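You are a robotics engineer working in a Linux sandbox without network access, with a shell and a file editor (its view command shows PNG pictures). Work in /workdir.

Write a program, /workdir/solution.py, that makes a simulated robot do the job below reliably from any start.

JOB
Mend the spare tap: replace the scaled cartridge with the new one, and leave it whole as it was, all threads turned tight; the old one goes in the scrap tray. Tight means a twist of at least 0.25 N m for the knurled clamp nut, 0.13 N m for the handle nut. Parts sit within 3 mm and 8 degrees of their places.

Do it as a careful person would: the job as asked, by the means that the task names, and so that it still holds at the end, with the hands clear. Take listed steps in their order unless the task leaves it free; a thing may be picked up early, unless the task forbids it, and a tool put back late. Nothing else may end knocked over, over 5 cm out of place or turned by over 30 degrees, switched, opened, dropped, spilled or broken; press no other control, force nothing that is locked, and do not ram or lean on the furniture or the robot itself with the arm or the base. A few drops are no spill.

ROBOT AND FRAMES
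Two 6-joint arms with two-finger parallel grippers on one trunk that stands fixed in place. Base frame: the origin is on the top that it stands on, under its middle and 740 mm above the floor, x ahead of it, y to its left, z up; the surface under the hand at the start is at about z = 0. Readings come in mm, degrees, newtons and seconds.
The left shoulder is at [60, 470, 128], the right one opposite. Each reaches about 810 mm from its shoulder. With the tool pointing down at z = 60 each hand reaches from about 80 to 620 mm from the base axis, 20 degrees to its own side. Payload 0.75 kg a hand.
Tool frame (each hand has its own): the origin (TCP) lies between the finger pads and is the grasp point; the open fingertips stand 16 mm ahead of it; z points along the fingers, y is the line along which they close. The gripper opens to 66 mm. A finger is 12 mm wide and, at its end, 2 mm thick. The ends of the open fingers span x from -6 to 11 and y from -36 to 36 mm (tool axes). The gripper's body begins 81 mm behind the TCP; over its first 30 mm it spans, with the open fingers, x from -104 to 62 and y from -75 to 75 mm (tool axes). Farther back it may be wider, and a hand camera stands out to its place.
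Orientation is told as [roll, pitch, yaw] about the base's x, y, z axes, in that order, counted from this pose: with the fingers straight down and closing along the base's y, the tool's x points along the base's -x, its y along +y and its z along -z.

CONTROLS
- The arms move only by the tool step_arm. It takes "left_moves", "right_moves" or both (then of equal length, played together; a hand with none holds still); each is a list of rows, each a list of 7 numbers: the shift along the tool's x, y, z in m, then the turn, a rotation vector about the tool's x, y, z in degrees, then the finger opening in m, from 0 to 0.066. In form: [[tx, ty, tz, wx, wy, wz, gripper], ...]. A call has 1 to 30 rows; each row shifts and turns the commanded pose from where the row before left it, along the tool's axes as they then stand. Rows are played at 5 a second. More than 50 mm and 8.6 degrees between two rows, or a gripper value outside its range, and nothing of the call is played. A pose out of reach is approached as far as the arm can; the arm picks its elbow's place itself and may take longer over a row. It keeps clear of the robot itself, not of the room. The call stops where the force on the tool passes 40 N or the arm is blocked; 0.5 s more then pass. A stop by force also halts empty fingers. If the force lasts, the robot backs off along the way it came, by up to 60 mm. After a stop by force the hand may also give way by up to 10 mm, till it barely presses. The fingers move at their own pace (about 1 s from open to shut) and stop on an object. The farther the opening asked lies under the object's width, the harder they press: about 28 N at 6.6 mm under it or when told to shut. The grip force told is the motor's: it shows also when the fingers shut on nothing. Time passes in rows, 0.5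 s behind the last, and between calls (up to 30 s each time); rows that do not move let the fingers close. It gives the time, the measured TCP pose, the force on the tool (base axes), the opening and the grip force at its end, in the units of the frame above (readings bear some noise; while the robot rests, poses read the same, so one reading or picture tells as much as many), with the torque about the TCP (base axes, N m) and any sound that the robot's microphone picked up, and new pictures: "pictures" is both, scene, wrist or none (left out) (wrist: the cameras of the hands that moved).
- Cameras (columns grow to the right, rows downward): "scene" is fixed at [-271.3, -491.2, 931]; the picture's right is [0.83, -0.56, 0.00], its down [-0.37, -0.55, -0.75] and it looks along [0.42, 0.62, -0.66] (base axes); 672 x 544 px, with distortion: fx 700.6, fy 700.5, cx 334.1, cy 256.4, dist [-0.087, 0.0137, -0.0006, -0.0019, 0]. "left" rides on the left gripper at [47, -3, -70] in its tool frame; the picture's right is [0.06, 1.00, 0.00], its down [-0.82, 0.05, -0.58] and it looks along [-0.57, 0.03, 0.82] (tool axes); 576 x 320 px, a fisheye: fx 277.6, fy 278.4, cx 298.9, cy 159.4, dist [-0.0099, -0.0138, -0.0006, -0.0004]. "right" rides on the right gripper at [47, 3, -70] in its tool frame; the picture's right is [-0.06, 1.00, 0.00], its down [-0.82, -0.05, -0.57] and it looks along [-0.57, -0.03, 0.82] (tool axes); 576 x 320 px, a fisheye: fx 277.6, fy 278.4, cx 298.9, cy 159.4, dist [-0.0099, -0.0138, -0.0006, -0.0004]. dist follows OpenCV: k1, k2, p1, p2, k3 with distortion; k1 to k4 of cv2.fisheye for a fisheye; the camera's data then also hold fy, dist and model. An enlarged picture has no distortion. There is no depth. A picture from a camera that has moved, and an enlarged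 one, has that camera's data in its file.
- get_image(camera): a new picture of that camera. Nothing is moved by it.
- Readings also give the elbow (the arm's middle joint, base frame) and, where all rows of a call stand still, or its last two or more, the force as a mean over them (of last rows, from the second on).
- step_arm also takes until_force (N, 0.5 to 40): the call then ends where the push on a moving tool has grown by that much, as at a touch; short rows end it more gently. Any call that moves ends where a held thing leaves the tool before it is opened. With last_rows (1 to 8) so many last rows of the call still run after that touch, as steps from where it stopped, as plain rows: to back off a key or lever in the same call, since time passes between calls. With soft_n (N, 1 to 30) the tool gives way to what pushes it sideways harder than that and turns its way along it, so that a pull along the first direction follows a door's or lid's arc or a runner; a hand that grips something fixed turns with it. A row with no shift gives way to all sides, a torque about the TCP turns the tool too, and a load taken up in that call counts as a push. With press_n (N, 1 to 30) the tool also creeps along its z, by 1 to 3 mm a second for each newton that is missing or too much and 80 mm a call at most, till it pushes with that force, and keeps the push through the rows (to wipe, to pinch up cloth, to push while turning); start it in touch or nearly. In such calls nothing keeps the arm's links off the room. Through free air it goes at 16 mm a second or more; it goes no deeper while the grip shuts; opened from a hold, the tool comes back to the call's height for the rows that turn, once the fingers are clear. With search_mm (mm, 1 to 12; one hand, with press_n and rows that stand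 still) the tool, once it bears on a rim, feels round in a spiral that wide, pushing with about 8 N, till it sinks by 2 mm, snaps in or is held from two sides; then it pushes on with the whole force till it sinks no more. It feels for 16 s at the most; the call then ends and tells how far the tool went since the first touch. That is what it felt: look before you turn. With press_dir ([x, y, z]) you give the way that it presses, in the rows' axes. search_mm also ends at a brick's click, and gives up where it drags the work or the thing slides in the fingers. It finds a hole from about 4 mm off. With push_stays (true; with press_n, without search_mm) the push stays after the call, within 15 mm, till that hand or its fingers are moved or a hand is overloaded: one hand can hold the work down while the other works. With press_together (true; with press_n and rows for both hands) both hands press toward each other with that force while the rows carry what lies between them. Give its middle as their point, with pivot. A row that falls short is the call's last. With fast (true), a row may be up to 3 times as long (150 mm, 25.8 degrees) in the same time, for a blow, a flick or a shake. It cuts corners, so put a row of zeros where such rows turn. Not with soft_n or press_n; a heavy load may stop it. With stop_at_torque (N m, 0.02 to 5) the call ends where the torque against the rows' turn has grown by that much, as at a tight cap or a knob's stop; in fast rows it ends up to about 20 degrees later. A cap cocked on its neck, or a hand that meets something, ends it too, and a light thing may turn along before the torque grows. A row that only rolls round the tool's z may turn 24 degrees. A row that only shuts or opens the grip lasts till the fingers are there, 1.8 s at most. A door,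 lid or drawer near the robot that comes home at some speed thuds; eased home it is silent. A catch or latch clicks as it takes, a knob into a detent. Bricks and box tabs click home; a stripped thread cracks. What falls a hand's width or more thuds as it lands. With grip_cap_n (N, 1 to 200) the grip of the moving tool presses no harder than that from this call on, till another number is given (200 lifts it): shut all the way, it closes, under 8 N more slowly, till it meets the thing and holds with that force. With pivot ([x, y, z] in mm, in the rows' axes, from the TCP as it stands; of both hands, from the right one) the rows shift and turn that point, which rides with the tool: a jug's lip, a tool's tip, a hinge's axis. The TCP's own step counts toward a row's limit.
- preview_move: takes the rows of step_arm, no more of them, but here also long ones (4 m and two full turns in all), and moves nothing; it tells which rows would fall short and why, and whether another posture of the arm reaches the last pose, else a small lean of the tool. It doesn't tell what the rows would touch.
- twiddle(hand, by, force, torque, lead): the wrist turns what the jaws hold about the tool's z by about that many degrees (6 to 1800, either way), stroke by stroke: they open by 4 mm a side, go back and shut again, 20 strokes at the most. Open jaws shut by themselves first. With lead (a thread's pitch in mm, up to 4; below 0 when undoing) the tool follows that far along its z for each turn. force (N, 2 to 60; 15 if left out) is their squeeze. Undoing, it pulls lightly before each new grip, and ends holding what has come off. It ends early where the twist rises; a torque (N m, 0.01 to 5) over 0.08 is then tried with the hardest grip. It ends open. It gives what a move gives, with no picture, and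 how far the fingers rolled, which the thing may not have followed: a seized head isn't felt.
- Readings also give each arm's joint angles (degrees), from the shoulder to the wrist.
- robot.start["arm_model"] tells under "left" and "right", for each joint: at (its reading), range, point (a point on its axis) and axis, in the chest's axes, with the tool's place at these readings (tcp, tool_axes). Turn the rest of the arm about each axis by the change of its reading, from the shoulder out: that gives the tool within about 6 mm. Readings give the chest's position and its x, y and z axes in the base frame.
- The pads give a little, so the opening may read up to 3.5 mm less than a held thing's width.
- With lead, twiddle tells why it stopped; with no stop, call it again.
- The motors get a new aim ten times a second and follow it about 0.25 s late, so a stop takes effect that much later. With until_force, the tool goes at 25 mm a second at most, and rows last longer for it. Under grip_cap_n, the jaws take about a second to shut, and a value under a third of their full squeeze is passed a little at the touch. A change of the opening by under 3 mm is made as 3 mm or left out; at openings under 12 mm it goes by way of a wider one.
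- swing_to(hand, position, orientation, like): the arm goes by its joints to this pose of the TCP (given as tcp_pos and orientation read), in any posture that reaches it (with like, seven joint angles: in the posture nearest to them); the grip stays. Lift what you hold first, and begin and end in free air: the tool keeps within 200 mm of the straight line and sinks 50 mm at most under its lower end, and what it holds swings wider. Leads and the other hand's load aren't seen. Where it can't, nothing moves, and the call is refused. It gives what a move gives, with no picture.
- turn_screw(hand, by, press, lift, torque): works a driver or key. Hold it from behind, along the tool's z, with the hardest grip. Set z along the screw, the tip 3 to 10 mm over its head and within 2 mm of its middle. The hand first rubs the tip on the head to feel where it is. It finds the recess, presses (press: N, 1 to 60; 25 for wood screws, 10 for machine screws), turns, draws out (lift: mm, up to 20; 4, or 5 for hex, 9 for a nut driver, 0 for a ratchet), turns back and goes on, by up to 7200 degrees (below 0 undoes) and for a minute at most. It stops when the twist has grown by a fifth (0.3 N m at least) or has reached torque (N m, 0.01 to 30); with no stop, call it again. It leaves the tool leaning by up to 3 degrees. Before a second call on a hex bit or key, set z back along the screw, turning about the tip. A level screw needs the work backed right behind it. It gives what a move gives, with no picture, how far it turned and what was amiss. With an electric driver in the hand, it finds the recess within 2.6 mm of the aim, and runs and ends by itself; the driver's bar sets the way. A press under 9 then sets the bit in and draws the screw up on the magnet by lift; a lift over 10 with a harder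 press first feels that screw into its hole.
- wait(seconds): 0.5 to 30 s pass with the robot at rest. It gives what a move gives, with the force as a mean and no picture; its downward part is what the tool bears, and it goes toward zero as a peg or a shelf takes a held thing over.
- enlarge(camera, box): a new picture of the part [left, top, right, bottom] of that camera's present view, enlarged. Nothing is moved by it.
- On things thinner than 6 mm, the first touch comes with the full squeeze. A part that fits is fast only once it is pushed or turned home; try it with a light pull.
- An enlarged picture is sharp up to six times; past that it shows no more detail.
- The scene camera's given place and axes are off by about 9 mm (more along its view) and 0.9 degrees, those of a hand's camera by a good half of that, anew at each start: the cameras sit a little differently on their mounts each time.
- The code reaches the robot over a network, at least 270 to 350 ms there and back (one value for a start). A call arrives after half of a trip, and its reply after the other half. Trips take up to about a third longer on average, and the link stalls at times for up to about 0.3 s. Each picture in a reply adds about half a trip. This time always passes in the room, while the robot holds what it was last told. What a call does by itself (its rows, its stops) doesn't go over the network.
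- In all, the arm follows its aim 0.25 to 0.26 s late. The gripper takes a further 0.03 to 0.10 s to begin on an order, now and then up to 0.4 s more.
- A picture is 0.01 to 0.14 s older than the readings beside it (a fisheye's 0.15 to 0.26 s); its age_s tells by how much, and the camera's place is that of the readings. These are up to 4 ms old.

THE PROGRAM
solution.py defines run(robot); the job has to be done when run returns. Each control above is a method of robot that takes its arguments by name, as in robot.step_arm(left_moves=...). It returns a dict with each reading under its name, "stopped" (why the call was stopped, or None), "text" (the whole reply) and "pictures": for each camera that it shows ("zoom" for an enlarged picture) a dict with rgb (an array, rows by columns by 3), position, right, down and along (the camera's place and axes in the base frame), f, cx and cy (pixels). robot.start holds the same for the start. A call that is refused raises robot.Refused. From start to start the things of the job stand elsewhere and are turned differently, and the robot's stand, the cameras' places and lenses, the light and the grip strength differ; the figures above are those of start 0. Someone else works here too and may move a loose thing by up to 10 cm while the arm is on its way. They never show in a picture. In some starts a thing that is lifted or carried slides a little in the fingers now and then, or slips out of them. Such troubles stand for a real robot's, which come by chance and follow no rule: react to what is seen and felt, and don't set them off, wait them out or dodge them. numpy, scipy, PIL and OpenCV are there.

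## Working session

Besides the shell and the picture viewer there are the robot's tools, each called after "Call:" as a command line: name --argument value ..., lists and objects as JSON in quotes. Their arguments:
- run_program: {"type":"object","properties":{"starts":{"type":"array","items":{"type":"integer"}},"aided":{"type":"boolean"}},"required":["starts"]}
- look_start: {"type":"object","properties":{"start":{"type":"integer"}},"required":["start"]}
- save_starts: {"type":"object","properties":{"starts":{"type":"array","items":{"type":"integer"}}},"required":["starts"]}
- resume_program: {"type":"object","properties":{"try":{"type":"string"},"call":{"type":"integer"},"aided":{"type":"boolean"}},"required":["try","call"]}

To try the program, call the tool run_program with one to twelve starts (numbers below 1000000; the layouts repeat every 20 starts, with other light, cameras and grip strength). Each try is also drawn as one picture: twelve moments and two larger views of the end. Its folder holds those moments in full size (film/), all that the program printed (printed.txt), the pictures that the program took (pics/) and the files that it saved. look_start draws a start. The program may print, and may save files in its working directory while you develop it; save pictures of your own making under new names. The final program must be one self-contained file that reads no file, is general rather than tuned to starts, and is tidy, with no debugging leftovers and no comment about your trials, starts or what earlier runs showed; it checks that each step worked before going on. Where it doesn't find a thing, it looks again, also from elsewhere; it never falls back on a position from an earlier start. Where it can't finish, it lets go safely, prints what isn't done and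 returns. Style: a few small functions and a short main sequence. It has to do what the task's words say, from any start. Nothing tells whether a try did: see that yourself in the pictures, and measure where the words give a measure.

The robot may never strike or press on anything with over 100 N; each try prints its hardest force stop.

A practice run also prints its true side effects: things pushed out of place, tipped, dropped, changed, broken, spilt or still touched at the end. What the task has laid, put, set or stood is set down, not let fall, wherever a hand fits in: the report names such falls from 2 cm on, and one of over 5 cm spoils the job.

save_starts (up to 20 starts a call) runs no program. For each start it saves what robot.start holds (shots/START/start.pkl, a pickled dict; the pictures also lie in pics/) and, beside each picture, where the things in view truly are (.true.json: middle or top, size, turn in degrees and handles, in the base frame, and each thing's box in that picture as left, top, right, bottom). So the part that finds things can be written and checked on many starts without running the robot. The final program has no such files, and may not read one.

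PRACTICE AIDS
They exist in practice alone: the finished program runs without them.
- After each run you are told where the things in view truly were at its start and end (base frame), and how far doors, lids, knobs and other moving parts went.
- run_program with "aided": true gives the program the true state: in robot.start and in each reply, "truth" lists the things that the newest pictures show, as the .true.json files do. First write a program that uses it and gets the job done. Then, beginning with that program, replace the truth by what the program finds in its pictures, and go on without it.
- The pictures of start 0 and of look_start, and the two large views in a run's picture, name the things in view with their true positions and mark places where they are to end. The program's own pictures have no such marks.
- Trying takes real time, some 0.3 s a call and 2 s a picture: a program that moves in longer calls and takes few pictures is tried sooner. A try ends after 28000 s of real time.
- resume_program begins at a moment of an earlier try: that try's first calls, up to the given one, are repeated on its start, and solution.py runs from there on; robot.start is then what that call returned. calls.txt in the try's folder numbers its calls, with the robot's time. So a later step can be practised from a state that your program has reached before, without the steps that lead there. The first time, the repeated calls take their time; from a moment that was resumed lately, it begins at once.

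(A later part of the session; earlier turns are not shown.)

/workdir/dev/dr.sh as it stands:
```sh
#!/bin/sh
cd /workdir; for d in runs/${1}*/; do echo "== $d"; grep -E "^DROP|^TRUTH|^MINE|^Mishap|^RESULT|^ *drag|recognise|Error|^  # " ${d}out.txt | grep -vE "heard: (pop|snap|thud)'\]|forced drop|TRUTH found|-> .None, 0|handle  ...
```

Call:
run_program --starts '[40,42,43,45,46,47]' --aided true

```text
start 40: the program ran to its end; ended at 1221 s after 636 calls; force stops 0; side effects: tp lever was dropped, not set down; tp nut was dropped, not set down; picture: runs/042_start40/film.png
truly, at the start (base frame, mm): new cartridge middle [69.0, 69.0, 41.0], turned -1.0 degrees; tap handle middle [270.0, 237.0, 154.0], turned -180.0 degrees; dome cover middle [270.0, 202.0, 117.0], turned 180.0 degrees; handle nut middle [270.0, 203.0, 174.0], turned -180.0 degrees; scrap top [287.0, -13.0, 4.0], turned 125.0 degrees; water filter base middle [270.0, -518.0, 34.0], turned -90.0 degrees; spare tap body middle [270.0, 243.0, 58.0], turned 180.0 degrees; housing seal middle [405.0, -427.0, 19.0], turned -90.0 degrees; housing seal middle [405.0, -517.0, 19.0], turned -90.0 degrees; sediment cartridge middle [305.0, -282.0, 50.0], turned -90.0 degrees; seal rest middle [405.0, -517.0, 8.0], turned -90.0 degrees; carbon cartridge middle [205.0, -282.0, 50.0], turned -90.0 degrees; mineral cartridge middle [405.0, -282.0, 50.0], turned -90.0 degrees; housing seal middle [405.0, -607.0, 19.0], turned -90.0 degrees; leaflet middle [576.0, -517.0, 133.0], turned -90.0 degrees; flow knob middle [325.0, -203.0, 13.0], turned -90.0 degrees
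truly, at the end (base frame, mm): new cartridge middle [69.0, 69.0, 41.0], turned -1.0 degrees; stop ring middle [255.0, 449.0, 5.0], turned 90.0 degrees; tap handle middle [98.0, 327.0, 10.0], turned -80.0 degrees; knurled clamp nut middle [137.0, 220.0, 11.0], turned -72.0 degrees; dome cover middle [323.0, 531.0, 25.0], turned 90.0 degrees; handle nut middle [284.0, 492.0, 9.0], turned -89.0 degrees; scaled cartridge middle [270.0, 204.0, 133.0], turned -180.0 degrees; scrap top [287.0, -13.0, 4.0], turned 125.0 degrees; spare tap body middle [270.0, 243.0, 58.0], turned -180.0 degrees; scrap tray middle [287.0, -13.0, 11.0], turned 125.0 degrees; water filter base middle [270.0, -518.0, 34.0], turned -90.0 degrees; housing seal middle [405.0, -427.0, 19.0], turned -90.0 degrees; housing seal middle [405.0, -517.0, 19.0], turned -90.0 degrees; sediment cartridge middle [305.0, -282.0, 50.0], turned -90.0 degrees; seal rest middle [405.0, -517.0, 8.0], turned -90.0 degrees; carbon cartridge middle [205.0, -282.0, 50.0], turned -90.0 degrees

start 42: the program ran to its end; ended at 621 s after 272 calls; force stops 0; side effects: tp lever was dropped, not set down; picture: runs/042_start42/film.png
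truly, at the start (base frame, mm): new cartridge middle [136.0, 37.0, 41.0], turned -163.0 degrees; tap handle middle [320.0, 237.0, 154.0], turned -180.0 degrees; dome cover middle [320.0, 202.0, 117.0], turned 180.0 degrees; handle nut middle [320.0, 203.0, 174.0], turned -180.0 degrees; scrap top [327.0, -46.0, 4.0], turned -112.0 degrees; water filter base middle [320.0, -518.0, 34.0], turned -90.0 degrees; spare tap body middle [320.0, 243.0, 58.0], turned 180.0 degrees; carbon cartridge middle [255.0, -282.0, 50.0], turned -90.0 degrees; sediment cartridge middle [355.0, -282.0, 50.0], turned -90.0 degrees; housing seal middle [455.0, -427.0, 19.0], turned -90.0 degrees; housing seal middle [455.0, -517.0, 19.0], turned -90.0 degrees; seal rest middle [455.0, -517.0, 8.0], turned -90.0 degrees; mineral cartridge middle [455.0, -282.0, 50.0], turned -90.0 degrees; housing seal middle [455.0, -607.0, 19.0], turned -90.0 degrees; leaflet middle [626.0, -517.0, 133.0], turned -90.0 degrees; leaflet middle [607.0, 255.0, 133.0], turned -89.0 degrees
truly, at the end (base frame, mm): new cartridge middle [136.0, 37.0, 41.0], turned -163.0 degrees; tap handle middle [253.0, 92.0, 10.0], turned -119.0 degrees; dome cover middle [320.0, 203.0, 117.0], turned 180.0 degrees; handle nut middle [333.0, 493.0, 9.0], turned -97.0 degrees; scaled cartridge middle [320.0, 205.0, 132.0], turned -180.0 degrees; scrap top [327.0, -46.0, 4.0], turned -112.0 degrees; spare tap body middle [320.0, 243.0, 58.0], turned 180.0 degrees; water filter base middle [320.0, -518.0, 34.0], turned -90.0 degrees; carbon cartridge middle [255.0, -282.0, 50.0], turned -90.0 degrees; sediment cartridge middle [355.0, -282.0, 50.0], turned -90.0 degrees; housing seal middle [455.0, -427.0, 19.0], turned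 -90.0 degrees; housing seal middle [455.0, -517.0, 19.0], turned -90.0 degrees; seal rest middle [455.0, -517.0, 8.0], turned -90.0 degrees; mineral cartridge middle [455.0, -282.0, 50.0], turned -90.0 degrees; housing seal middle [455.0, -607.0, 19.0], turned -90.0 degrees; scrap tray middle [327.0, -46.0, 11.0], turned -112.0 degrees

start 43: the program ran to its end; ended at 1635 s after 782 calls; force stops 0; side effects: tp nut is still touched; tp lever was dropped, not set down; tp nut was dropped, not set down; picture: runs/042_start43/film.png
truly, at the start (base frame, mm): new cartridge middle [224.0, -13.0, 41.0], turned -42.0 degrees; tap handle middle [270.0, 187.0, 154.0], turned -180.0 degrees; dome cover middle [270.0, 152.0, 117.0], turned 180.0 degrees; handle nut middle [270.0, 153.0, 174.0], turned -180.0 degrees; scrap top [361.0, -62.0, 4.0], turned -88.0 degrees; spare tap body middle [270.0, 193.0, 58.0], turned 180.0 degrees; sediment cartridge middle [305.0, -332.0, 50.0], turned -90.0 degrees; water filter base middle [270.0, -568.0, 34.0], turned -90.0 degrees; carbon cartridge middle [205.0, -332.0, 50.0], turned -90.0 degrees; housing seal middle [405.0, -477.0, 19.0], turned -90.0 degrees; mineral cartridge middle [405.0, -332.0, 50.0], turned -90.0 degrees; housing seal middle [405.0, -567.0, 19.0], turned -90.0 degrees; seal rest middle [405.0, -567.0, 8.0], turned -90.0 degrees; leaflet middle [549.0, 255.0, 133.0], turned -86.0 degrees; housing seal middle [405.0, -658.0, 19.0], turned -90.0 degrees; leaflet middle [576.0, -567.0, 133.0], turned -90.0 degrees
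truly, at the end (base frame, mm): new cartridge middle [224.0, -13.0, 41.0], turned -42.0 degrees; stop ring middle [255.0, 398.0, 5.0], turned 90.0 degrees; tap handle middle [67.0, 181.0, 9.0], turned 144.0 degrees; knurled clamp nut middle [116.0, 142.0, 40.0], turned -75.0 degrees; dome cover middle [322.0, 482.0, 25.0], turned 90.0 degrees; handle nut middle [289.0, 441.0, 9.0], turned -85.0 degrees; scaled cartridge middle [270.0, 155.0, 133.0], turned -180.0 degrees; scrap top [361.0, -62.0, 4.0], turned -88.0 degrees; spare tap body middle [270.0, 193.0, 58.0], turned -180.0 degrees; sediment cartridge middle [305.0, -332.0, 50.0], turned -90.0 degrees; water filter base middle [270.0, -568.0, 34.0], turned -90.0 degrees; carbon cartridge middle [205.0, -332.0, 50.0], turned -90.0 degrees; scrap tray middle [361.0, -62.0, 11.0], turned -88.0 degrees; housing seal middle [405.0, -477.0, 19.0], turned -90.0 degrees; mineral cartridge middle [405.0, -332.0, 50.0], turned -90.0 degrees; small plastic tub middle [105.0, -187.0, 32.0], turned -85.0 degrees

start 45: the program ran to its end; ended at 437 s after 209 calls; force stops 1, the hardest at 57 N; side effects: none; picture: runs/042_start45/film.png
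truly, at the start (base frame, mm): new cartridge middle [170.0, 42.0, 41.0], turned 70.0 degrees; tap handle middle [270.0, 237.0, 154.0], turned -180.0 degrees; dome cover middle [270.0, 202.0, 117.0], turned 180.0 degrees; handle nut middle [270.0, 203.0, 174.0], turned -180.0 degrees; scrap top [314.0, -1.0, 4.0], turned -40.0 degrees; water filter base middle [270.0, -518.0, 34.0], turned -90.0 degrees; housing seal middle [405.0, -427.0, 19.0], turned -90.0 degrees; housing seal middle [405.0, -517.0, 19.0], turned -90.0 degrees; sediment cartridge middle [305.0, -282.0, 50.0], turned -90.0 degrees; seal rest middle [405.0, -517.0, 8.0], turned -90.0 degrees; spare tap body middle [270.0, 243.0, 58.0], turned 180.0 degrees; carbon cartridge middle [205.0, -282.0, 50.0], turned -90.0 degrees; mineral cartridge middle [405.0, -282.0, 50.0], turned -90.0 degrees; housing seal middle [405.0, -607.0, 19.0], turned -90.0 degrees; leaflet middle [531.0, 283.0, 133.0], turned -89.0 degrees; leaflet middle [576.0, -517.0, 133.0], turned -90.0 degrees
truly, at the end (base frame, mm): new cartridge middle [170.0, 42.0, 41.0], turned 70.0 degrees; tap handle middle [43.0, 368.0, 14.0], turned 44.0 degrees; handle nut middle [282.0, 491.0, 9.0], turned -89.0 degrees; scrap top [314.0, -1.0, 4.0], turned -40.0 degrees; water filter base middle [270.0, -518.0, 34.0], turned -90.0 degrees; housing seal middle [405.0, -427.0, 19.0], turned -90.0 degrees; housing seal middle [405.0, -517.0, 19.0], turned -90.0 degrees; sediment cartridge middle [305.0, -282.0, 50.0], turned -90.0 degrees; seal rest middle [405.0, -517.0, 8.0], turned -90.0 degrees; carbon cartridge middle [205.0, -282.0, 50.0], turned -90.0 degrees; mineral cartridge middle [405.0, -282.0, 50.0], turned -90.0 degrees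; housing seal middle [405.0, -607.0, 19.0], turned -90.0 degrees; leaflet middle [576.0, -517.0, 133.0], turned -90.0 degrees; flow knob middle [325.0, -203.0, 13.0], turned -90.0 degrees; inlet elbow middle [225.0, -194.0, 18.0], turned -90.0 degrees

start 46: the program ran to its end; ended at 1755 s after 834 calls; force stops 0; side effects: tp nut is still touched; tp lever was dropped, not set down; tp nut was dropped, not set down; picture: runs/042_start46/film.png
truly, at the start (base frame, mm): new cartridge middle [128.0, -53.0, 41.0], turned 131.0 degrees; tap handle middle [270.0, 187.0, 154.0], turned -180.0 degrees; dome cover middle [270.0, 152.0, 117.0], turned 180.0 degrees; handle nut middle [270.0, 153.0, 174.0], turned -180.0 degrees; scrap top [338.0, -22.0, 4.0], turned -85.0 degrees; spare tap body middle [270.0, 193.0, 58.0], turned 180.0 degrees; sediment cartridge middle [305.0, -332.0, 50.0], turned -90.0 degrees; water filter base middle [270.0, -568.0, 34.0], turned -90.0 degrees; carbon cartridge middle [205.0, -332.0, 50.0], turned -90.0 degrees; housing seal middle [405.0, -477.0, 19.0], turned -90.0 degrees; mineral cartridge middle [405.0, -332.0, 50.0], turned -90.0 degrees; housing seal middle [405.0, -567.0, 19.0], turned -90.0 degrees; leaflet middle [545.0, 161.0, 133.0], turned -82.0 degrees; seal rest middle [405.0, -567.0, 8.0], turned -90.0 degrees; leaflet middle [576.0, -567.0, 133.0], turned -90.0 degrees; housing seal middle [405.0, -658.0, 19.0], turned -90.0 degrees
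truly, at the end (base frame, mm): new cartridge middle [128.0, -53.0, 41.0], turned 131.0 degrees; stop ring middle [251.0, 400.0, 5.0], turned 90.0 degrees; tap handle middle [66.0, 178.0, 9.0], turned 140.0 degrees; knurled clamp nut middle [111.0, 137.0, 36.0], turned -131.0 degrees; dome cover middle [320.0, 483.0, 25.0], turned 90.0 degrees; handle nut middle [284.0, 442.0, 9.0], turned -84.0 degrees; scaled cartridge middle [269.0, 155.0, 133.0], turned 176.0 degrees; scrap top [338.0, -22.0, 4.0], turned -85.0 degrees; spare tap body middle [270.0, 193.0, 58.0], turned 180.0 degrees; scrap tray middle [338.0, -22.0, 11.0], turned -85.0 degrees; sediment cartridge middle [305.0, -332.0, 50.0], turned -90.0 degrees; water filter base middle [270.0, -568.0, 34.0], turned -90.0 degrees; carbon cartridge middle [205.0, -332.0, 50.0], turned -90.0 degrees; housing seal middle [405.0, -477.0, 19.0], turned -90.0 degrees; mineral cartridge middle [405.0, -332.0, 50.0], turned -90.0 degrees; small plastic tub middle [105.0, -187.0, 32.0], turned -85.0 degrees

start 47: the program ran to its end; ended at 2612 s after 1174 calls; force stops 0; side effects: tp nut was dropped, not set down; tp lever was dropped, not set down; picture: runs/042_start47/film.png
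truly, at the start (base frame, mm): new cartridge middle [264.0, -24.0, 41.0], turned 81.0 degrees; tap handle middle [320.0, 187.0, 154.0], turned -180.0 degrees; dome cover middle [320.0, 152.0, 117.0], turned 180.0 degrees; handle nut middle [320.0, 153.0, 174.0], turned -180.0 degrees; scrap top [428.0, -22.0, 4.0], turned -104.0 degrees; spare tap body middle [320.0, 193.0, 58.0], turned 180.0 degrees; carbon cartridge middle [255.0, -332.0, 50.0], turned -90.0 degrees; sediment cartridge middle [355.0, -332.0, 50.0], turned -90.0 degrees; water filter base middle [320.0, -568.0, 34.0], turned -90.0 degrees; housing seal middle [455.0, -477.0, 19.0], turned -90.0 degrees; housing seal middle [455.0, -567.0, 19.0], turned -90.0 degrees; seal rest middle [455.0, -567.0, 8.0], turned -90.0 degrees; leaflet middle [595.0, 281.0, 133.0], turned -86.0 degrees; inlet elbow middle [275.0, -244.0, 18.0], turned -90.0 degrees; flow knob middle [375.0, -253.0, 13.0], turned -90.0 degrees; housing seal middle [455.0, -658.0, 19.0], turned -90.0 degrees
truly, at the end (base frame, mm): new cartridge middle [264.0, -24.0, 41.0], turned 81.0 degrees; stop ring middle [302.0, 397.0, 5.0], turned 90.0 degrees; tap handle middle [115.0, 176.0, 9.0], turned 140.0 degrees; knurled clamp nut middle [184.0, 167.0, 11.0], turned 1.0 degrees; dome cover middle [372.0, 481.0, 25.0], turned 89.0 degrees; handle nut middle [331.0, 442.0, 9.0], turned -89.0 degrees; scaled cartridge middle [320.0, 154.0, 133.0], turned -179.0 degrees; scrap top [428.0, -22.0, 4.0], turned -104.0 degrees; spare tap body middle [320.0, 193.0, 58.0], turned -180.0 degrees; carbon cartridge middle [255.0, -332.0, 50.0], turned -90.0 degrees; sediment cartridge middle [355.0, -332.0, 50.0], turned -90.0 degrees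; scrap tray middle [428.0, -22.0, 11.0], turned -104.0 degrees; water filter base middle [320.0, -568.0, 34.0], turned -90.0 degrees; mineral cartridge middle [455.0, -332.0, 50.0], turned -90.0 degrees; housing seal middle [455.0, -477.0, 19.0], turned -90.0 degrees; housing seal middle [455.0, -567.0, 19.0], turned -90.0 degrees
```

```bash
cd /workdir; sed -i 's/|^RESULT|/|^RESULT|^ *drag|/; s/|forced drop|TRUTH found/|forced drop|TRUTH found|-> .None, 0|handle nut|dome cover|stop ring/' dev/dr.sh; sh dev/dr.sh 042 110 | sed 's/clamp nut/cn/; s/ handle \[/ [/; s/MINE //; s/TRUTH /T /'
```

```text
== runs/042_start40/
RESULT 0 True n 135
DROP at -189 13 n 136
T fell [-158  13  9.] tilt 8 yaw 178.0
~0.61@147 
found [-157.94 9.48 10.82] tilt 9 yaw -1
RESULT 1 True n 164
DROP at -163 22 n 166
T fell [-172  124  10.] tilt 177 yaw -80.0
~0.77@189 
found [-173.6 121.6 12.36] tilt 177 yaw -81
 # 196 step_arm ["left hand out of reach, approached as far as the arm can: row 3 (row 3: the arm would meet t
 # 197 step_arm ["left hand out of reach, approached as far as the arm can: row 1 (row 1: the arm would meet t
 # 198 step_arm ["left hand out of reach, approached as far as the arm can: row 1 (row 1: the arm would meet t
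 # 199 step_arm ["left hand out of reach, approached as far as the arm can: row 1 (row 1: the arm would meet t
 # 200 step_arm ["left hand out of reach, approached as far as the arm can: row 1 (row 1: the arm would meet t
 # 201 step_arm ["left hand out of reach, approached as far as the arm can: row 1 (row 1: the arm would meet t
 # 202 step_arm ["left hand out of reach, approached as far as the arm can: row 1 (row 1: the arm would meet t
 # 203 step_arm ["left hand out of reach, approached as far as the arm can: row 1 (row 1: the arm would meet t
 # 204 step_arm ["left hand out of reach, approached as far as the arm can: row 1 (row 1: the arm would meet t
 # 205 step_arm ["left hand out of reach, approached as far as the arm can: row 1 (row 1: the arm would meet t
 # 206 step_arm ["left hand out of reach, approached as far as the arm can: row 1 (row 1: the arm would meet t
 # 207 step_arm ["left hand out of reach, approached as far as the arm can: row 1 (row 1: the arm would meet t
 # 208 step_arm ["left hand out of reach, approached as far as the arm can: row 1 (row 1: the arm would meet t
 # 209 step_arm ["left hand out of reach, approached as far as the arm can: row 1 (row 1: the arm would meet t
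 # 210 step_arm ["left hand out of reach, approached as far as the arm can: row 1 (row 1: the arm would meet t
 # 211 step_arm ["left hand out of reach, approached as far as the arm can: row 1 (row 1: the arm would meet t
 # 212 step_arm ["left hand out of reach, approached as far as the arm can: row 1 (row 1: the arm would meet t
 # 213 step_arm ["left hand out of reach, approached as far as the arm can: row 1 (row 1: the arm would meet t
 # 214 step_arm ["left hand out of reach, approached as far as the arm can: row 1 (row 1: the arm would meet t
 # 215 step_arm ["left hand out of reach, approached as far as the arm can: row 1 (row 1: the arm would meet t
 # 216 step_arm ["left hand out of reach, approached as far as the arm can: row 1 (row 1: the arm would meet t
 # 217 step_arm ["left hand out of reach, approached as far as the arm can: row 1 (row 1: the arm would meet t
 # 218 step_arm ["left hand out of reach, approached as far as the arm can: row 1 (row 1: the arm would meet t
 # 219 step_arm ["left hand out of reach, approached as far as the arm can: row 1 (row 1: the arm would meet t
 # 220 step_arm ["left hand out of reach, approached as far as the arm can: row 1 (row 1: the arm would meet t
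 # 221 step_arm ["left hand out of reach, approached as far as the arm can: row 1 (row 1: the arm would meet t
 # 222 step_arm ["left hand out of reach, approached as far as the arm can: row 1 (row 1: the arm would meet t
 # 223 step_arm ["left hand out of reach, approached as far as the arm can: row 1 (row 1: the arm would meet t
 # 224 step_arm ["left hand out of reach, approached as far as the arm can: row 1 (row 1: the arm would meet t
 # 225 step_arm ["left hand out of reach, approached as far as the arm can: row 1 (row 1: the arm would meet t
 # 226 step_arm ["left hand out of reach, approached as far as the arm can: row 1 (row 1: the arm would meet t
Mishap: the handle is not in the fingers.
~0.71@240 
found [-173.88 122.29 11.71] tilt 177 yaw -80
 # 247 step_arm ["left hand out of reach, approached as far as the arm can: row 4 (row 4: the arm would meet t
 # 248 step_arm ["left hand out of reach, approached as far as the arm can: row 1 (row 1: the arm would meet t
 # 249 step_arm ["left hand out of reach, approached as far as the arm can: row 1 (row 1: the arm would meet t
 # 250 step_arm ["left hand out of reach, approached as far as the arm can: row 1 (row 1: the arm would meet t
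 # 251 step_arm ["left hand out of reach, approached as far as the arm can: row 1 (row 1: the arm would meet t
 # 252 step_arm ["left hand out of reach, approached as far as the arm can: row 1 (row 1: the arm would meet t
 # 253 step_arm ["left hand out of reach, approached as far as the arm can: row 1 (row 1: the arm would meet t
 # 254 step_arm ["left hand out of reach, approached as far as the arm can: row 1 (row 1: the arm would meet t
 # 255 step_arm ["left hand out of reach, approached as far as the arm can: row 1 (row 1: the arm would meet t
 # 256 step_arm ["left hand out of reach, approached as far as the arm can: row 1 (row 1: the arm would meet t
 # 257 step_arm ["left hand out of reach, approached as far as the arm can: row 1 (row 1: the arm would meet t
 # 258 step_arm ["left hand out of reach, approached as far as the arm can: row 1 (row 1: the arm would meet t
 # 259 step_arm ["left hand out of reach, approached as far as the arm can: row 1 (row 1: the arm would meet t
 # 260 step_arm ["left hand out of reach, approached as far as the arm can: row 1 (row 1: the arm would meet t
 # 261 step_arm ["left hand out of reach, approached as far as the arm can: row 1 (row 1: the arm would meet t
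 # 262 step_arm ["left hand out of reach, approached as far as the arm can: row 1 (row 1: the arm would meet t
 # 263 step_arm ["left hand out of reach, approached as far as the arm can: row 1 (row 1: the arm would meet t
 # 264 step_arm ["left hand out of reach, approached as far as the arm can: row 1 (row 1: the arm would meet t
 # 265 step_arm ["left hand out of reach, approached as far as the arm can: row 1 (row 1: the arm would meet t
 # 266 step_arm ["left hand out of reach, approached as far as the arm can: row 1 (row 1: the arm would meet t
 # 267 step_arm ["left hand out of reach, approached as far as the arm can: row 1 (row 1: the arm would meet t
 # 268 step_arm ["left hand out of reach, approached as far as the arm can: row 1 (row 1: the arm would meet t
 # 269 step_arm ["left hand out of reach, approached as far as the arm can: row 1 (row 1: the arm would meet t
 # 270 step_arm ["left hand out of reach, approached as far as the arm can: row 1 (row 1: the arm would meet t
 # 271 step_arm ["left hand out of reach, approached as far as the arm can: row 1 (row 1: the arm would meet t
 # 272 step_arm ["left hand out of reach, approached as far as the arm can: row 1 (row 1: the arm would meet t
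 # 273 step_arm ["left hand out of reach, approached as far as the arm can: row 1 (row 1: the arm would meet t
 # 274 step_arm ["left hand out of reach, approached as far as the arm can: row 1 (row 1: the arm would meet t
 # 275 step_arm ["left hand out of reach, approached as far as the arm can: row 1 (row 1: the arm would meet t
 # 276 step_arm ["left hand out of reach, approached as far as the arm can: row 1 (row 1: the arm would meet t
 # 277 step_arm ["left hand out of reach, approached as far as the arm can: row 1 (row 1: the arm would meet t
Mishap: the handle is not in the fingers.
~0.67@291 
found [-173.46 122  12.27] tilt 178 yaw -81
 # 298 step_arm ["left hand out of reach, approached as far as the arm can: row 3 (row 3: the arm would meet t
 # 299 step_arm ["left hand out of reach, approached as far as the arm can: row 1 (row 1: the arm would meet t
 # 300 step_arm ["left hand out of reach, approached as far as the arm can: row 1 (row 1: the arm would meet t
 # 301 step_arm ["left hand out of reach, approached as far as the arm can: row 1 (row 1: the arm would meet t
 # 302 step_arm ["left hand out of reach, approached as far as the arm can: row 1 (row 1: the arm would meet t
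 # 303 step_arm ["left hand out of reach, approached as far as the arm can: row 1 (row 1: the arm would meet t
 # 304 step_arm ["left hand out of reach, approached as far as the arm can: row 1 (row 1: the arm would meet t
 # 305 step_arm ["left hand out of reach, approached as far as the arm can: row 1 (row 1: the arm would meet t
 # 306 step_arm ["left hand out of reach, approached as far as the arm can: row 1 (row 1: the arm would meet t
 # 307 step_arm ["left hand out of reach, approached as far as the arm can: row 1 (row 1: the arm would meet t
 # 308 step_arm ["left hand out of reach, approached as far as the arm can: row 1 (row 1: the arm would meet t
 # 309 step_arm ["left hand out of reach, approached as far as the arm can: row 1 (row 1: the arm would meet t
 # 310 step_arm ["left hand out of reach, approached as far as the arm can: row 1 (row 1: the arm would meet t
 # 311 step_arm ["left hand out of reach, approached as far as the arm can: row 1 (row 1: the arm would meet t
 # 312 step_arm ["left hand out of reach, approached as far as the arm can: row 1 (row 1: the arm would meet t
 # 313 step_arm ["left hand out of reach, approached as far as the arm can: row 1 (row 1: the arm would meet t
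 # 314 step_arm ["left hand out of reach, approached as far as the arm can: row 1 (row 1: the arm would meet t
 # 315 step_arm ["left hand out of reach, approached as far as the arm can: row 1 (row 1: the arm would meet t
 # 316 step_arm ["left hand out of reach, approached as far as the arm can: row 1 (row 1: the arm would meet t
 # 317 step_arm ["left hand out of reach, approached as far as the arm can: row 1 (row 1: the arm would meet t
 # 318 step_arm ["left hand out of reach, approached as far as the arm can: row 1 (row 1: the arm would meet t
 # 319 step_arm ["left hand out of reach, approached as far as the arm can: row 1 (row 1: the arm would meet t
 # 320 step_arm ["left hand out of reach, approached as far as the arm can: row 1 (row 1: the arm would meet t
 # 321 step_arm ["left hand out of reach, approached as far as the arm can: row 1 (row 1: the arm would meet t
 # 322 step_arm ["left hand out of reach, approached as far as the arm can: row 1 (row 1: the arm would meet t
 # 323 step_arm ["left hand out of reach, approached as far as the arm can: row 1 (row 1: the arm would meet t
 # 324 step_arm ["left hand out of reach, approached as far as the arm can: row 1 (row 1: the arm would meet t
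 # 325 step_arm ["left hand out of reach, approached as far as the arm can: row 1 (row 1: the arm would meet t
 # 326 step_arm ["left hand out of reach, approached as far as the arm can: row 1 (row 1: the arm would meet t
 # 327 step_arm ["left hand out of reach, approached as far as the arm can: row 1 (row 1: the arm would meet t
 # 328 step_arm ["left hand out of reach, approached as far as the arm can: row 1 (row 1: the arm would meet t
Mishap: the handle is not in the fingers.
 # 339 step_arm ['the left upper arm leant on something, up to 37 N', 'stopped in row 12 (left hand): the arm 
Mishap: the arm was stopped (stopped in row 12 (left hand): the arm was blocked).
 # 348 step_arm ['the left upper arm leant on something, up to 45 N', 'stopped in row 12 (left hand): the arm 
Mishap: the arm was stopped (stopped in row 12 (left hand): the arm was blocked (upper arm on something outsid
 # 357 step_arm ['the left upper arm leant on something, up to 39 N', 'stopped in row 12 (left hand): the arm 
Mishap: the arm was stopped (stopped in row 12 (left hand): the arm was blocked (upper arm on something outsid
RESULT 2 False
RESULT 0 True n 471
DROP at -133 3 n 472
T fell cn [-138  9  11.] tilt 0 yaw -43.0
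~0.70@482 
found cn [-136.99 8.3 14.11] tilt 1 yaw -1
RESULT 1 True n 502
DROP at -60 -5 n 504
T fell cn [-61  -5  44.] tilt 0 yaw -63.0
~0.61@519 
found cn [-60.45 -5.18 45.88] tilt 1 yaw -1
aim cn [-135  15  10.65] tilt 0 yaw -180
T set cn [-134  17  11.] tilt 0 yaw -30.0
RESULT 2 True n 560
DROP at -94 3 n 562
T fell cn [-94  -7  11.] tilt 0 yaw 122.0
~0.63@577 
found cn [-93.02 -7.56 12.87] tilt 0 yaw -3
aim cn [-135  15  10.65] tilt 0 yaw 120
T set cn [-132  16  11.] tilt 0 yaw 63.0
RESULT 3 True n 621
aim cn [-135  15  10.65] tilt 0 yaw -15
T set cn [-133  17  11.] tilt 0 yaw -72.0
== runs/042_start42/
RESULT 0 True n 129
DROP at -96 6 n 130
T fell [-133  57  9.] tilt 8 yaw -102.0
~0.30@145 ~0.59@152 
found [-131.41 57.3 11.71] tilt 7 yaw 77
RESULT 1 True n 167
DROP at -23 11 n 170
T fell [-120  81  9.] tilt 8 yaw 147.0
~0.29@185 ~0.67@200 
found [-119.85 79.98 9.78] tilt 7 yaw -34
RESULT 2 True n 214
DROP at -136 16 n 216
T fell [-135  -36  14.] tilt 90 yaw 163.0
~0.73@234 
found [-132.43 -36.1 12.49] tilt 90 yaw 73
aim [-150  -20  35.56] tilt 32 yaw 30
Mishap: the handle could not be set down.
aim [-210  0  35.56] tilt 32 yaw 15
 # 266 step_arm ['the left upper arm leant on something, up to 47 N', 'stopped in row 8 (left hand): the arm w
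Mishap: the arm was stopped (stopped in row 8 (left hand): the arm was blocked (upper arm on something outside
Mishap: a pose is out of reach.
RESULT 3 False
== runs/042_start43/
RESULT 0 True n 130
DROP at -180 22 n 131
T fell [-168  20  9.] tilt 8 yaw 180.0
~0.62@142 
found [-168.07 15.84 9.35] tilt 9 yaw 0
RESULT 1 True n 156
DROP at -60 7 n 158
T fell [-51  33  42.] tilt 8 yaw 176.0
~0.26@173 ~0.68@179 
found [-50.42 31.06 44.17] tilt 7 yaw -4
aim [-205  25  8.74] tilt 8 yaw -40
T set [-204  28  9.] tilt 7 yaw 144.0
RESULT 2 True n 225
DROP at -184 4 n 227
T fell [-144  30  9.] tilt 8 yaw 172.0
~0.68@237 
found [-144.54 26.8 13.15] tilt 8 yaw -7
RESULT 3 True n 246
aim [-205  25  8.74] tilt 8 yaw -40
T set [-202  26  9.] tilt 8 yaw 141.0
RESULT 0 True n 379
DROP at -51 -3 n 380
T fell cn [-147  -8  11.] tilt 180 yaw -151.0
~0.43@395 ~0.63@403 
found cn [-146.86 -10.17 12.77] tilt 179 yaw 0
aim cn [-150  -20  23.7] tilt 90 yaw -45
T set cn [-148  -21  24.] tilt 90 yaw 45.0
aim cn [-150  -20  24.29] tilt 45 yaw 135
T set cn [-164  -7  11.] tilt 0 yaw 88.0
~0.85@484 
found cn [-162.79 -9.23 14.66] tilt 0 yaw 2
RESULT 1 True n 501
DROP at -90 17 n 504
T fell cn [-164  23  11.] tilt 180 yaw 138.0
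~0.26@519 ~0.75@527 
found cn [-163.77 21.3 12.36] tilt 180 yaw 0
aim cn [-150  -20  23.7] tilt 90 yaw -45
T set cn [-146  -18  24.] tilt 90 yaw -135.0
aim cn [-150  -20  24.29] tilt 45 yaw -45
T set cn [-160  -10  11.] tilt 0 yaw 165.0
~0.46@603 ~0.61@611 
found cn [-158.93 -11.66 13.37] tilt 1 yaw 0
Mishap: the cn is not where it was.
~0.13@626 ~0.69@634 
found cn [-179.11 -61.23 12.85] tilt 1 yaw -1
aim cn [-135  15  10.65] tilt 0 yaw 90
T set cn [-133  18  11.] tilt 0 yaw -178.0
RESULT 2 True n 684
DROP at -35 15 n 687
T fell cn [-54  27  44.] tilt 180 yaw 42.0
~0.63@704 
found cn [-53.02 26.69 44.32] tilt 179 yaw 1
aim cn [-150  -20  23.7] tilt 90 yaw -45
T set cn [-150  -24  23.] tilt 90 yaw -135.0
aim cn [-150  -20  24.29] tilt 45 yaw -45
T set cn [-154  -13  11.] tilt 0 yaw -75.0
~0.62@767 
found cn [-152.82 -14.73 12.95] tilt 2 yaw -0
RESULT 3 True n 782
aim cn [-135  15  10.65] tilt 0 yaw -15
== runs/042_start45/
RESULT 0 True n 137
DROP at -33 14 n 138
T fell [-227  165  14.] tilt 90 yaw 44.0
~0.31@153 ~0.15@180 
 # 181 step_arm ['stopped in row 16 (left hand): the force on the tool passed its limit at 57 N (the readings 
Mishap the arm was stopped (stopped in row 16 (left hand): the force on the tool passed its limit at 57 N (the
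Mishap: row 16 steps farther than a row can; nothing moved.
Mishap: row 12 steps farther than a row can; nothing moved.
RESULT 1 False
== runs/042_start46/
Mishap: the tap was not recognised.
RESULT 0 True n 212
DROP at -134 15 n 213
T fell [-117  9  9.] tilt 8 yaw -147.0
~0.54@224 
found [-116.14 7.27 11.33] tilt 8 yaw 34
aim [-205  25  8.74] tilt 8 yaw -40
T set [-203  23  9.] tilt 8 yaw 139.0
RESULT 1 True n 276
DROP at -133 26 n 278
T fell [-100  40  10.] tilt 177 yaw -16.0
~0.71@288 
found [-100.97 39.28 12.12] tilt 176 yaw -16
aim [-150  -20  10.42] tilt 178 yaw 45
T set [-153  -19  10.] tilt 177 yaw 43.0
Mishap: the handle is not where it was.
~0.57@342 
found [-151.37 -20.56 12.52] tilt 179 yaw 45
aim [-150  -20  35.56] tilt 32 yaw 45
T set [-164  -13  9.] tilt 8 yaw -135.0
~0.65@391 
found [-162.48 -14.36 11.7 ] tilt 7 yaw 46
RESULT 2 True n 411
DROP at -152 20 n 414
T fell [-91  117  10.] tilt 177 yaw 144.0
~0.63@435 
found [-90.7 117.18 12.79] tilt 176 yaw 144
aim [-150  -20  35.56] tilt 32 yaw 45
T set [-162  -9  9.] tilt 8 yaw -140.0
~0.65@486 
found [-160.77 -10.07 11.38] tilt 8 yaw 40
RESULT 3 True n 503
aim [-205  25  8.74] tilt 8 yaw -40
T set [-204  25  9.] tilt 8 yaw 140.0
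RESULT 0 True n 641
DROP at -109 11 n 642
T fell cn [-113  6  11.] tilt 0 yaw -34.0
~0.50@652 
found cn [-112.19 7.41 11.1 ] tilt 1 yaw -2
RESULT 1 True n 671
DROP at -30 -10 n 674
T fell cn [-218  -98  11.] tilt 180 yaw -16.0
~0.61@694 
found cn [-216.09 -98.84 10.86] tilt 180 yaw 0
aim cn [-130  40  10.65] tilt 180 yaw -30
T set cn not in view
aim cn [-150  -20  23.7] tilt 90 yaw -45
T set cn [-154  -20  24.] tilt 90 yaw -135.0
aim cn [-150  -20  24.29] tilt 45 yaw 135
T set cn [-158  -19  11.] tilt 0 yaw -134.0
~0.50@816 
found cn [-157.07 -18.94 12.43] tilt 2 yaw 0
RESULT 2 True n 834
== runs/042_start47/
RESULT 0 True n 134
DROP at -169 9 n 135
T fell [-117  -32  14.] tilt 90 yaw -26.0
~0.20@145 ~0.57@154 
found [-118.91 -30.75 16.46] tilt 90 yaw -116
~0.63@187 
found [-119.57 -31.84 15.08] tilt 90 yaw -115
 drag handle -> None n 188
~0.27@209 ~0.58@217 
found [-121.87 -36.95 15.98] tilt 90 yaw -112
 drag handle -> None n 218
~0.58@254 
found [-121.18 -38.81 15.14] tilt 90 yaw -112
 drag handle -> None n 255
~0.57@284 
found [-120.5 -40.27 15.82] tilt 90 yaw -112
 drag handle -> None n 285
~0.53@322 
found [-119.57 -42.72 15.11] tilt 90 yaw -112
 drag handle -> None n 323
~0.37@348 ~0.63@356 
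found [-121.76 -49.06 15.17] tilt 90 yaw -112
 drag handle -> None n 357
Mishap: the handle does not lie still.
~0.47@367 ~0.59@375 
found [-121.9 -49.51 15.77] tilt 90 yaw -112
~0.64@399 
found [-137.33 -52.06 16.52] tilt 90 yaw -111
 drag handle -> None n 400
~0.56@433 
found [-140  -55.27 17.26] tilt 89 yaw -111
 drag handle -> None n 434
~0.65@473 
found [-143.43 -57.73 16.52] tilt 90 yaw -110
 drag handle -> None n 474
~0.57@503 
found [-105.44 -63.06 13.14] tilt 90 yaw -116
 drag handle -> None n 504
~0.60@534 
found [-110.49 -80.05 11.14] tilt 177 yaw -118
 drag handle -> None n 535
Mishap: the handle does not lie still.
~0.63@545 
found [-111.13 -81.39 13.84] tilt 175 yaw -118
aim [-150  -20  10.42] tilt 178 yaw 15
T set [-152  -22  10.] tilt 177 yaw 17.0
Mishap: the handle is not where it was.
~0.65@604 
found [-170.65 53.83 12.09] tilt 176 yaw 17
aim [-150  -20  42.3] tilt 44 yaw 60
T set [-171  -10  9.] tilt 8 yaw -132.0
~0.68@655 
found [-170.52 -9.83 10.3 ] tilt 8 yaw 48
RESULT 1 True n 664
aim [-205  25  8.74] tilt 8 yaw -40
T set [-205  23  9.] tilt 8 yaw 140.0
RESULT 0 True n 822
DROP at -106 14 n 823
T fell cn [-101  4  11.] tilt 0 yaw -35.0
~0.56@833 
found cn [-99.58 5.7 12.84] tilt 1 yaw 0
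RESULT 1 True n 866
DROP at -25 0 n 869
T fell cn [-344  -83  24.] tilt 90 yaw -85.0
~0.16@886 ~0.61@895 
found cn [-343.53 -81.93 24.11] tilt 89 yaw 5
~0.23@916 ~0.70@925 
found cn [-311.8 -66.46 12.99] tilt 179 yaw -0
 drag cn -> None n 926
aim cn [-130  40  23.7] tilt 90 yaw -30
T set cn [-131  33  24.] tilt 90 yaw -120.0
aim cn [-150  -20  24.29] tilt 45 yaw 135
T set cn [-164  -10  11.] tilt 0 yaw -58.0
~0.59@1001 
found cn [-164.13 -9.08 12.82] tilt 1 yaw -0
RESULT 2 True n 1016
DROP at -78 19 n 1018
T fell cn [-116  20  11.] tilt 180 yaw -95.0
~0.48@1033 ~0.54@1041 
found cn [-116.74 21.64 13.19] tilt 179 yaw 1
Mishap: a pose is out of reach.
~0.56@1059 
found cn [-116.44 21.38 12.86] tilt 179 yaw 0
aim cn [-130  40  23.7] tilt 90 yaw -30
T set cn [-132  36  24.] tilt 90 yaw 60.0
aim cn [-150  -20  24.29] tilt 45 yaw 135
T set cn [-157  -19  11.] tilt 0 yaw 16.0
~0.63@1143 
found cn [-156.95 -17.89 12.68] tilt 1 yaw -0
RESULT 3 True n 1156
aim cn [-135  15  10.65] tilt 0 yaw -15
T set cn [-136  14  11.] tilt 0 yaw 1.0
```

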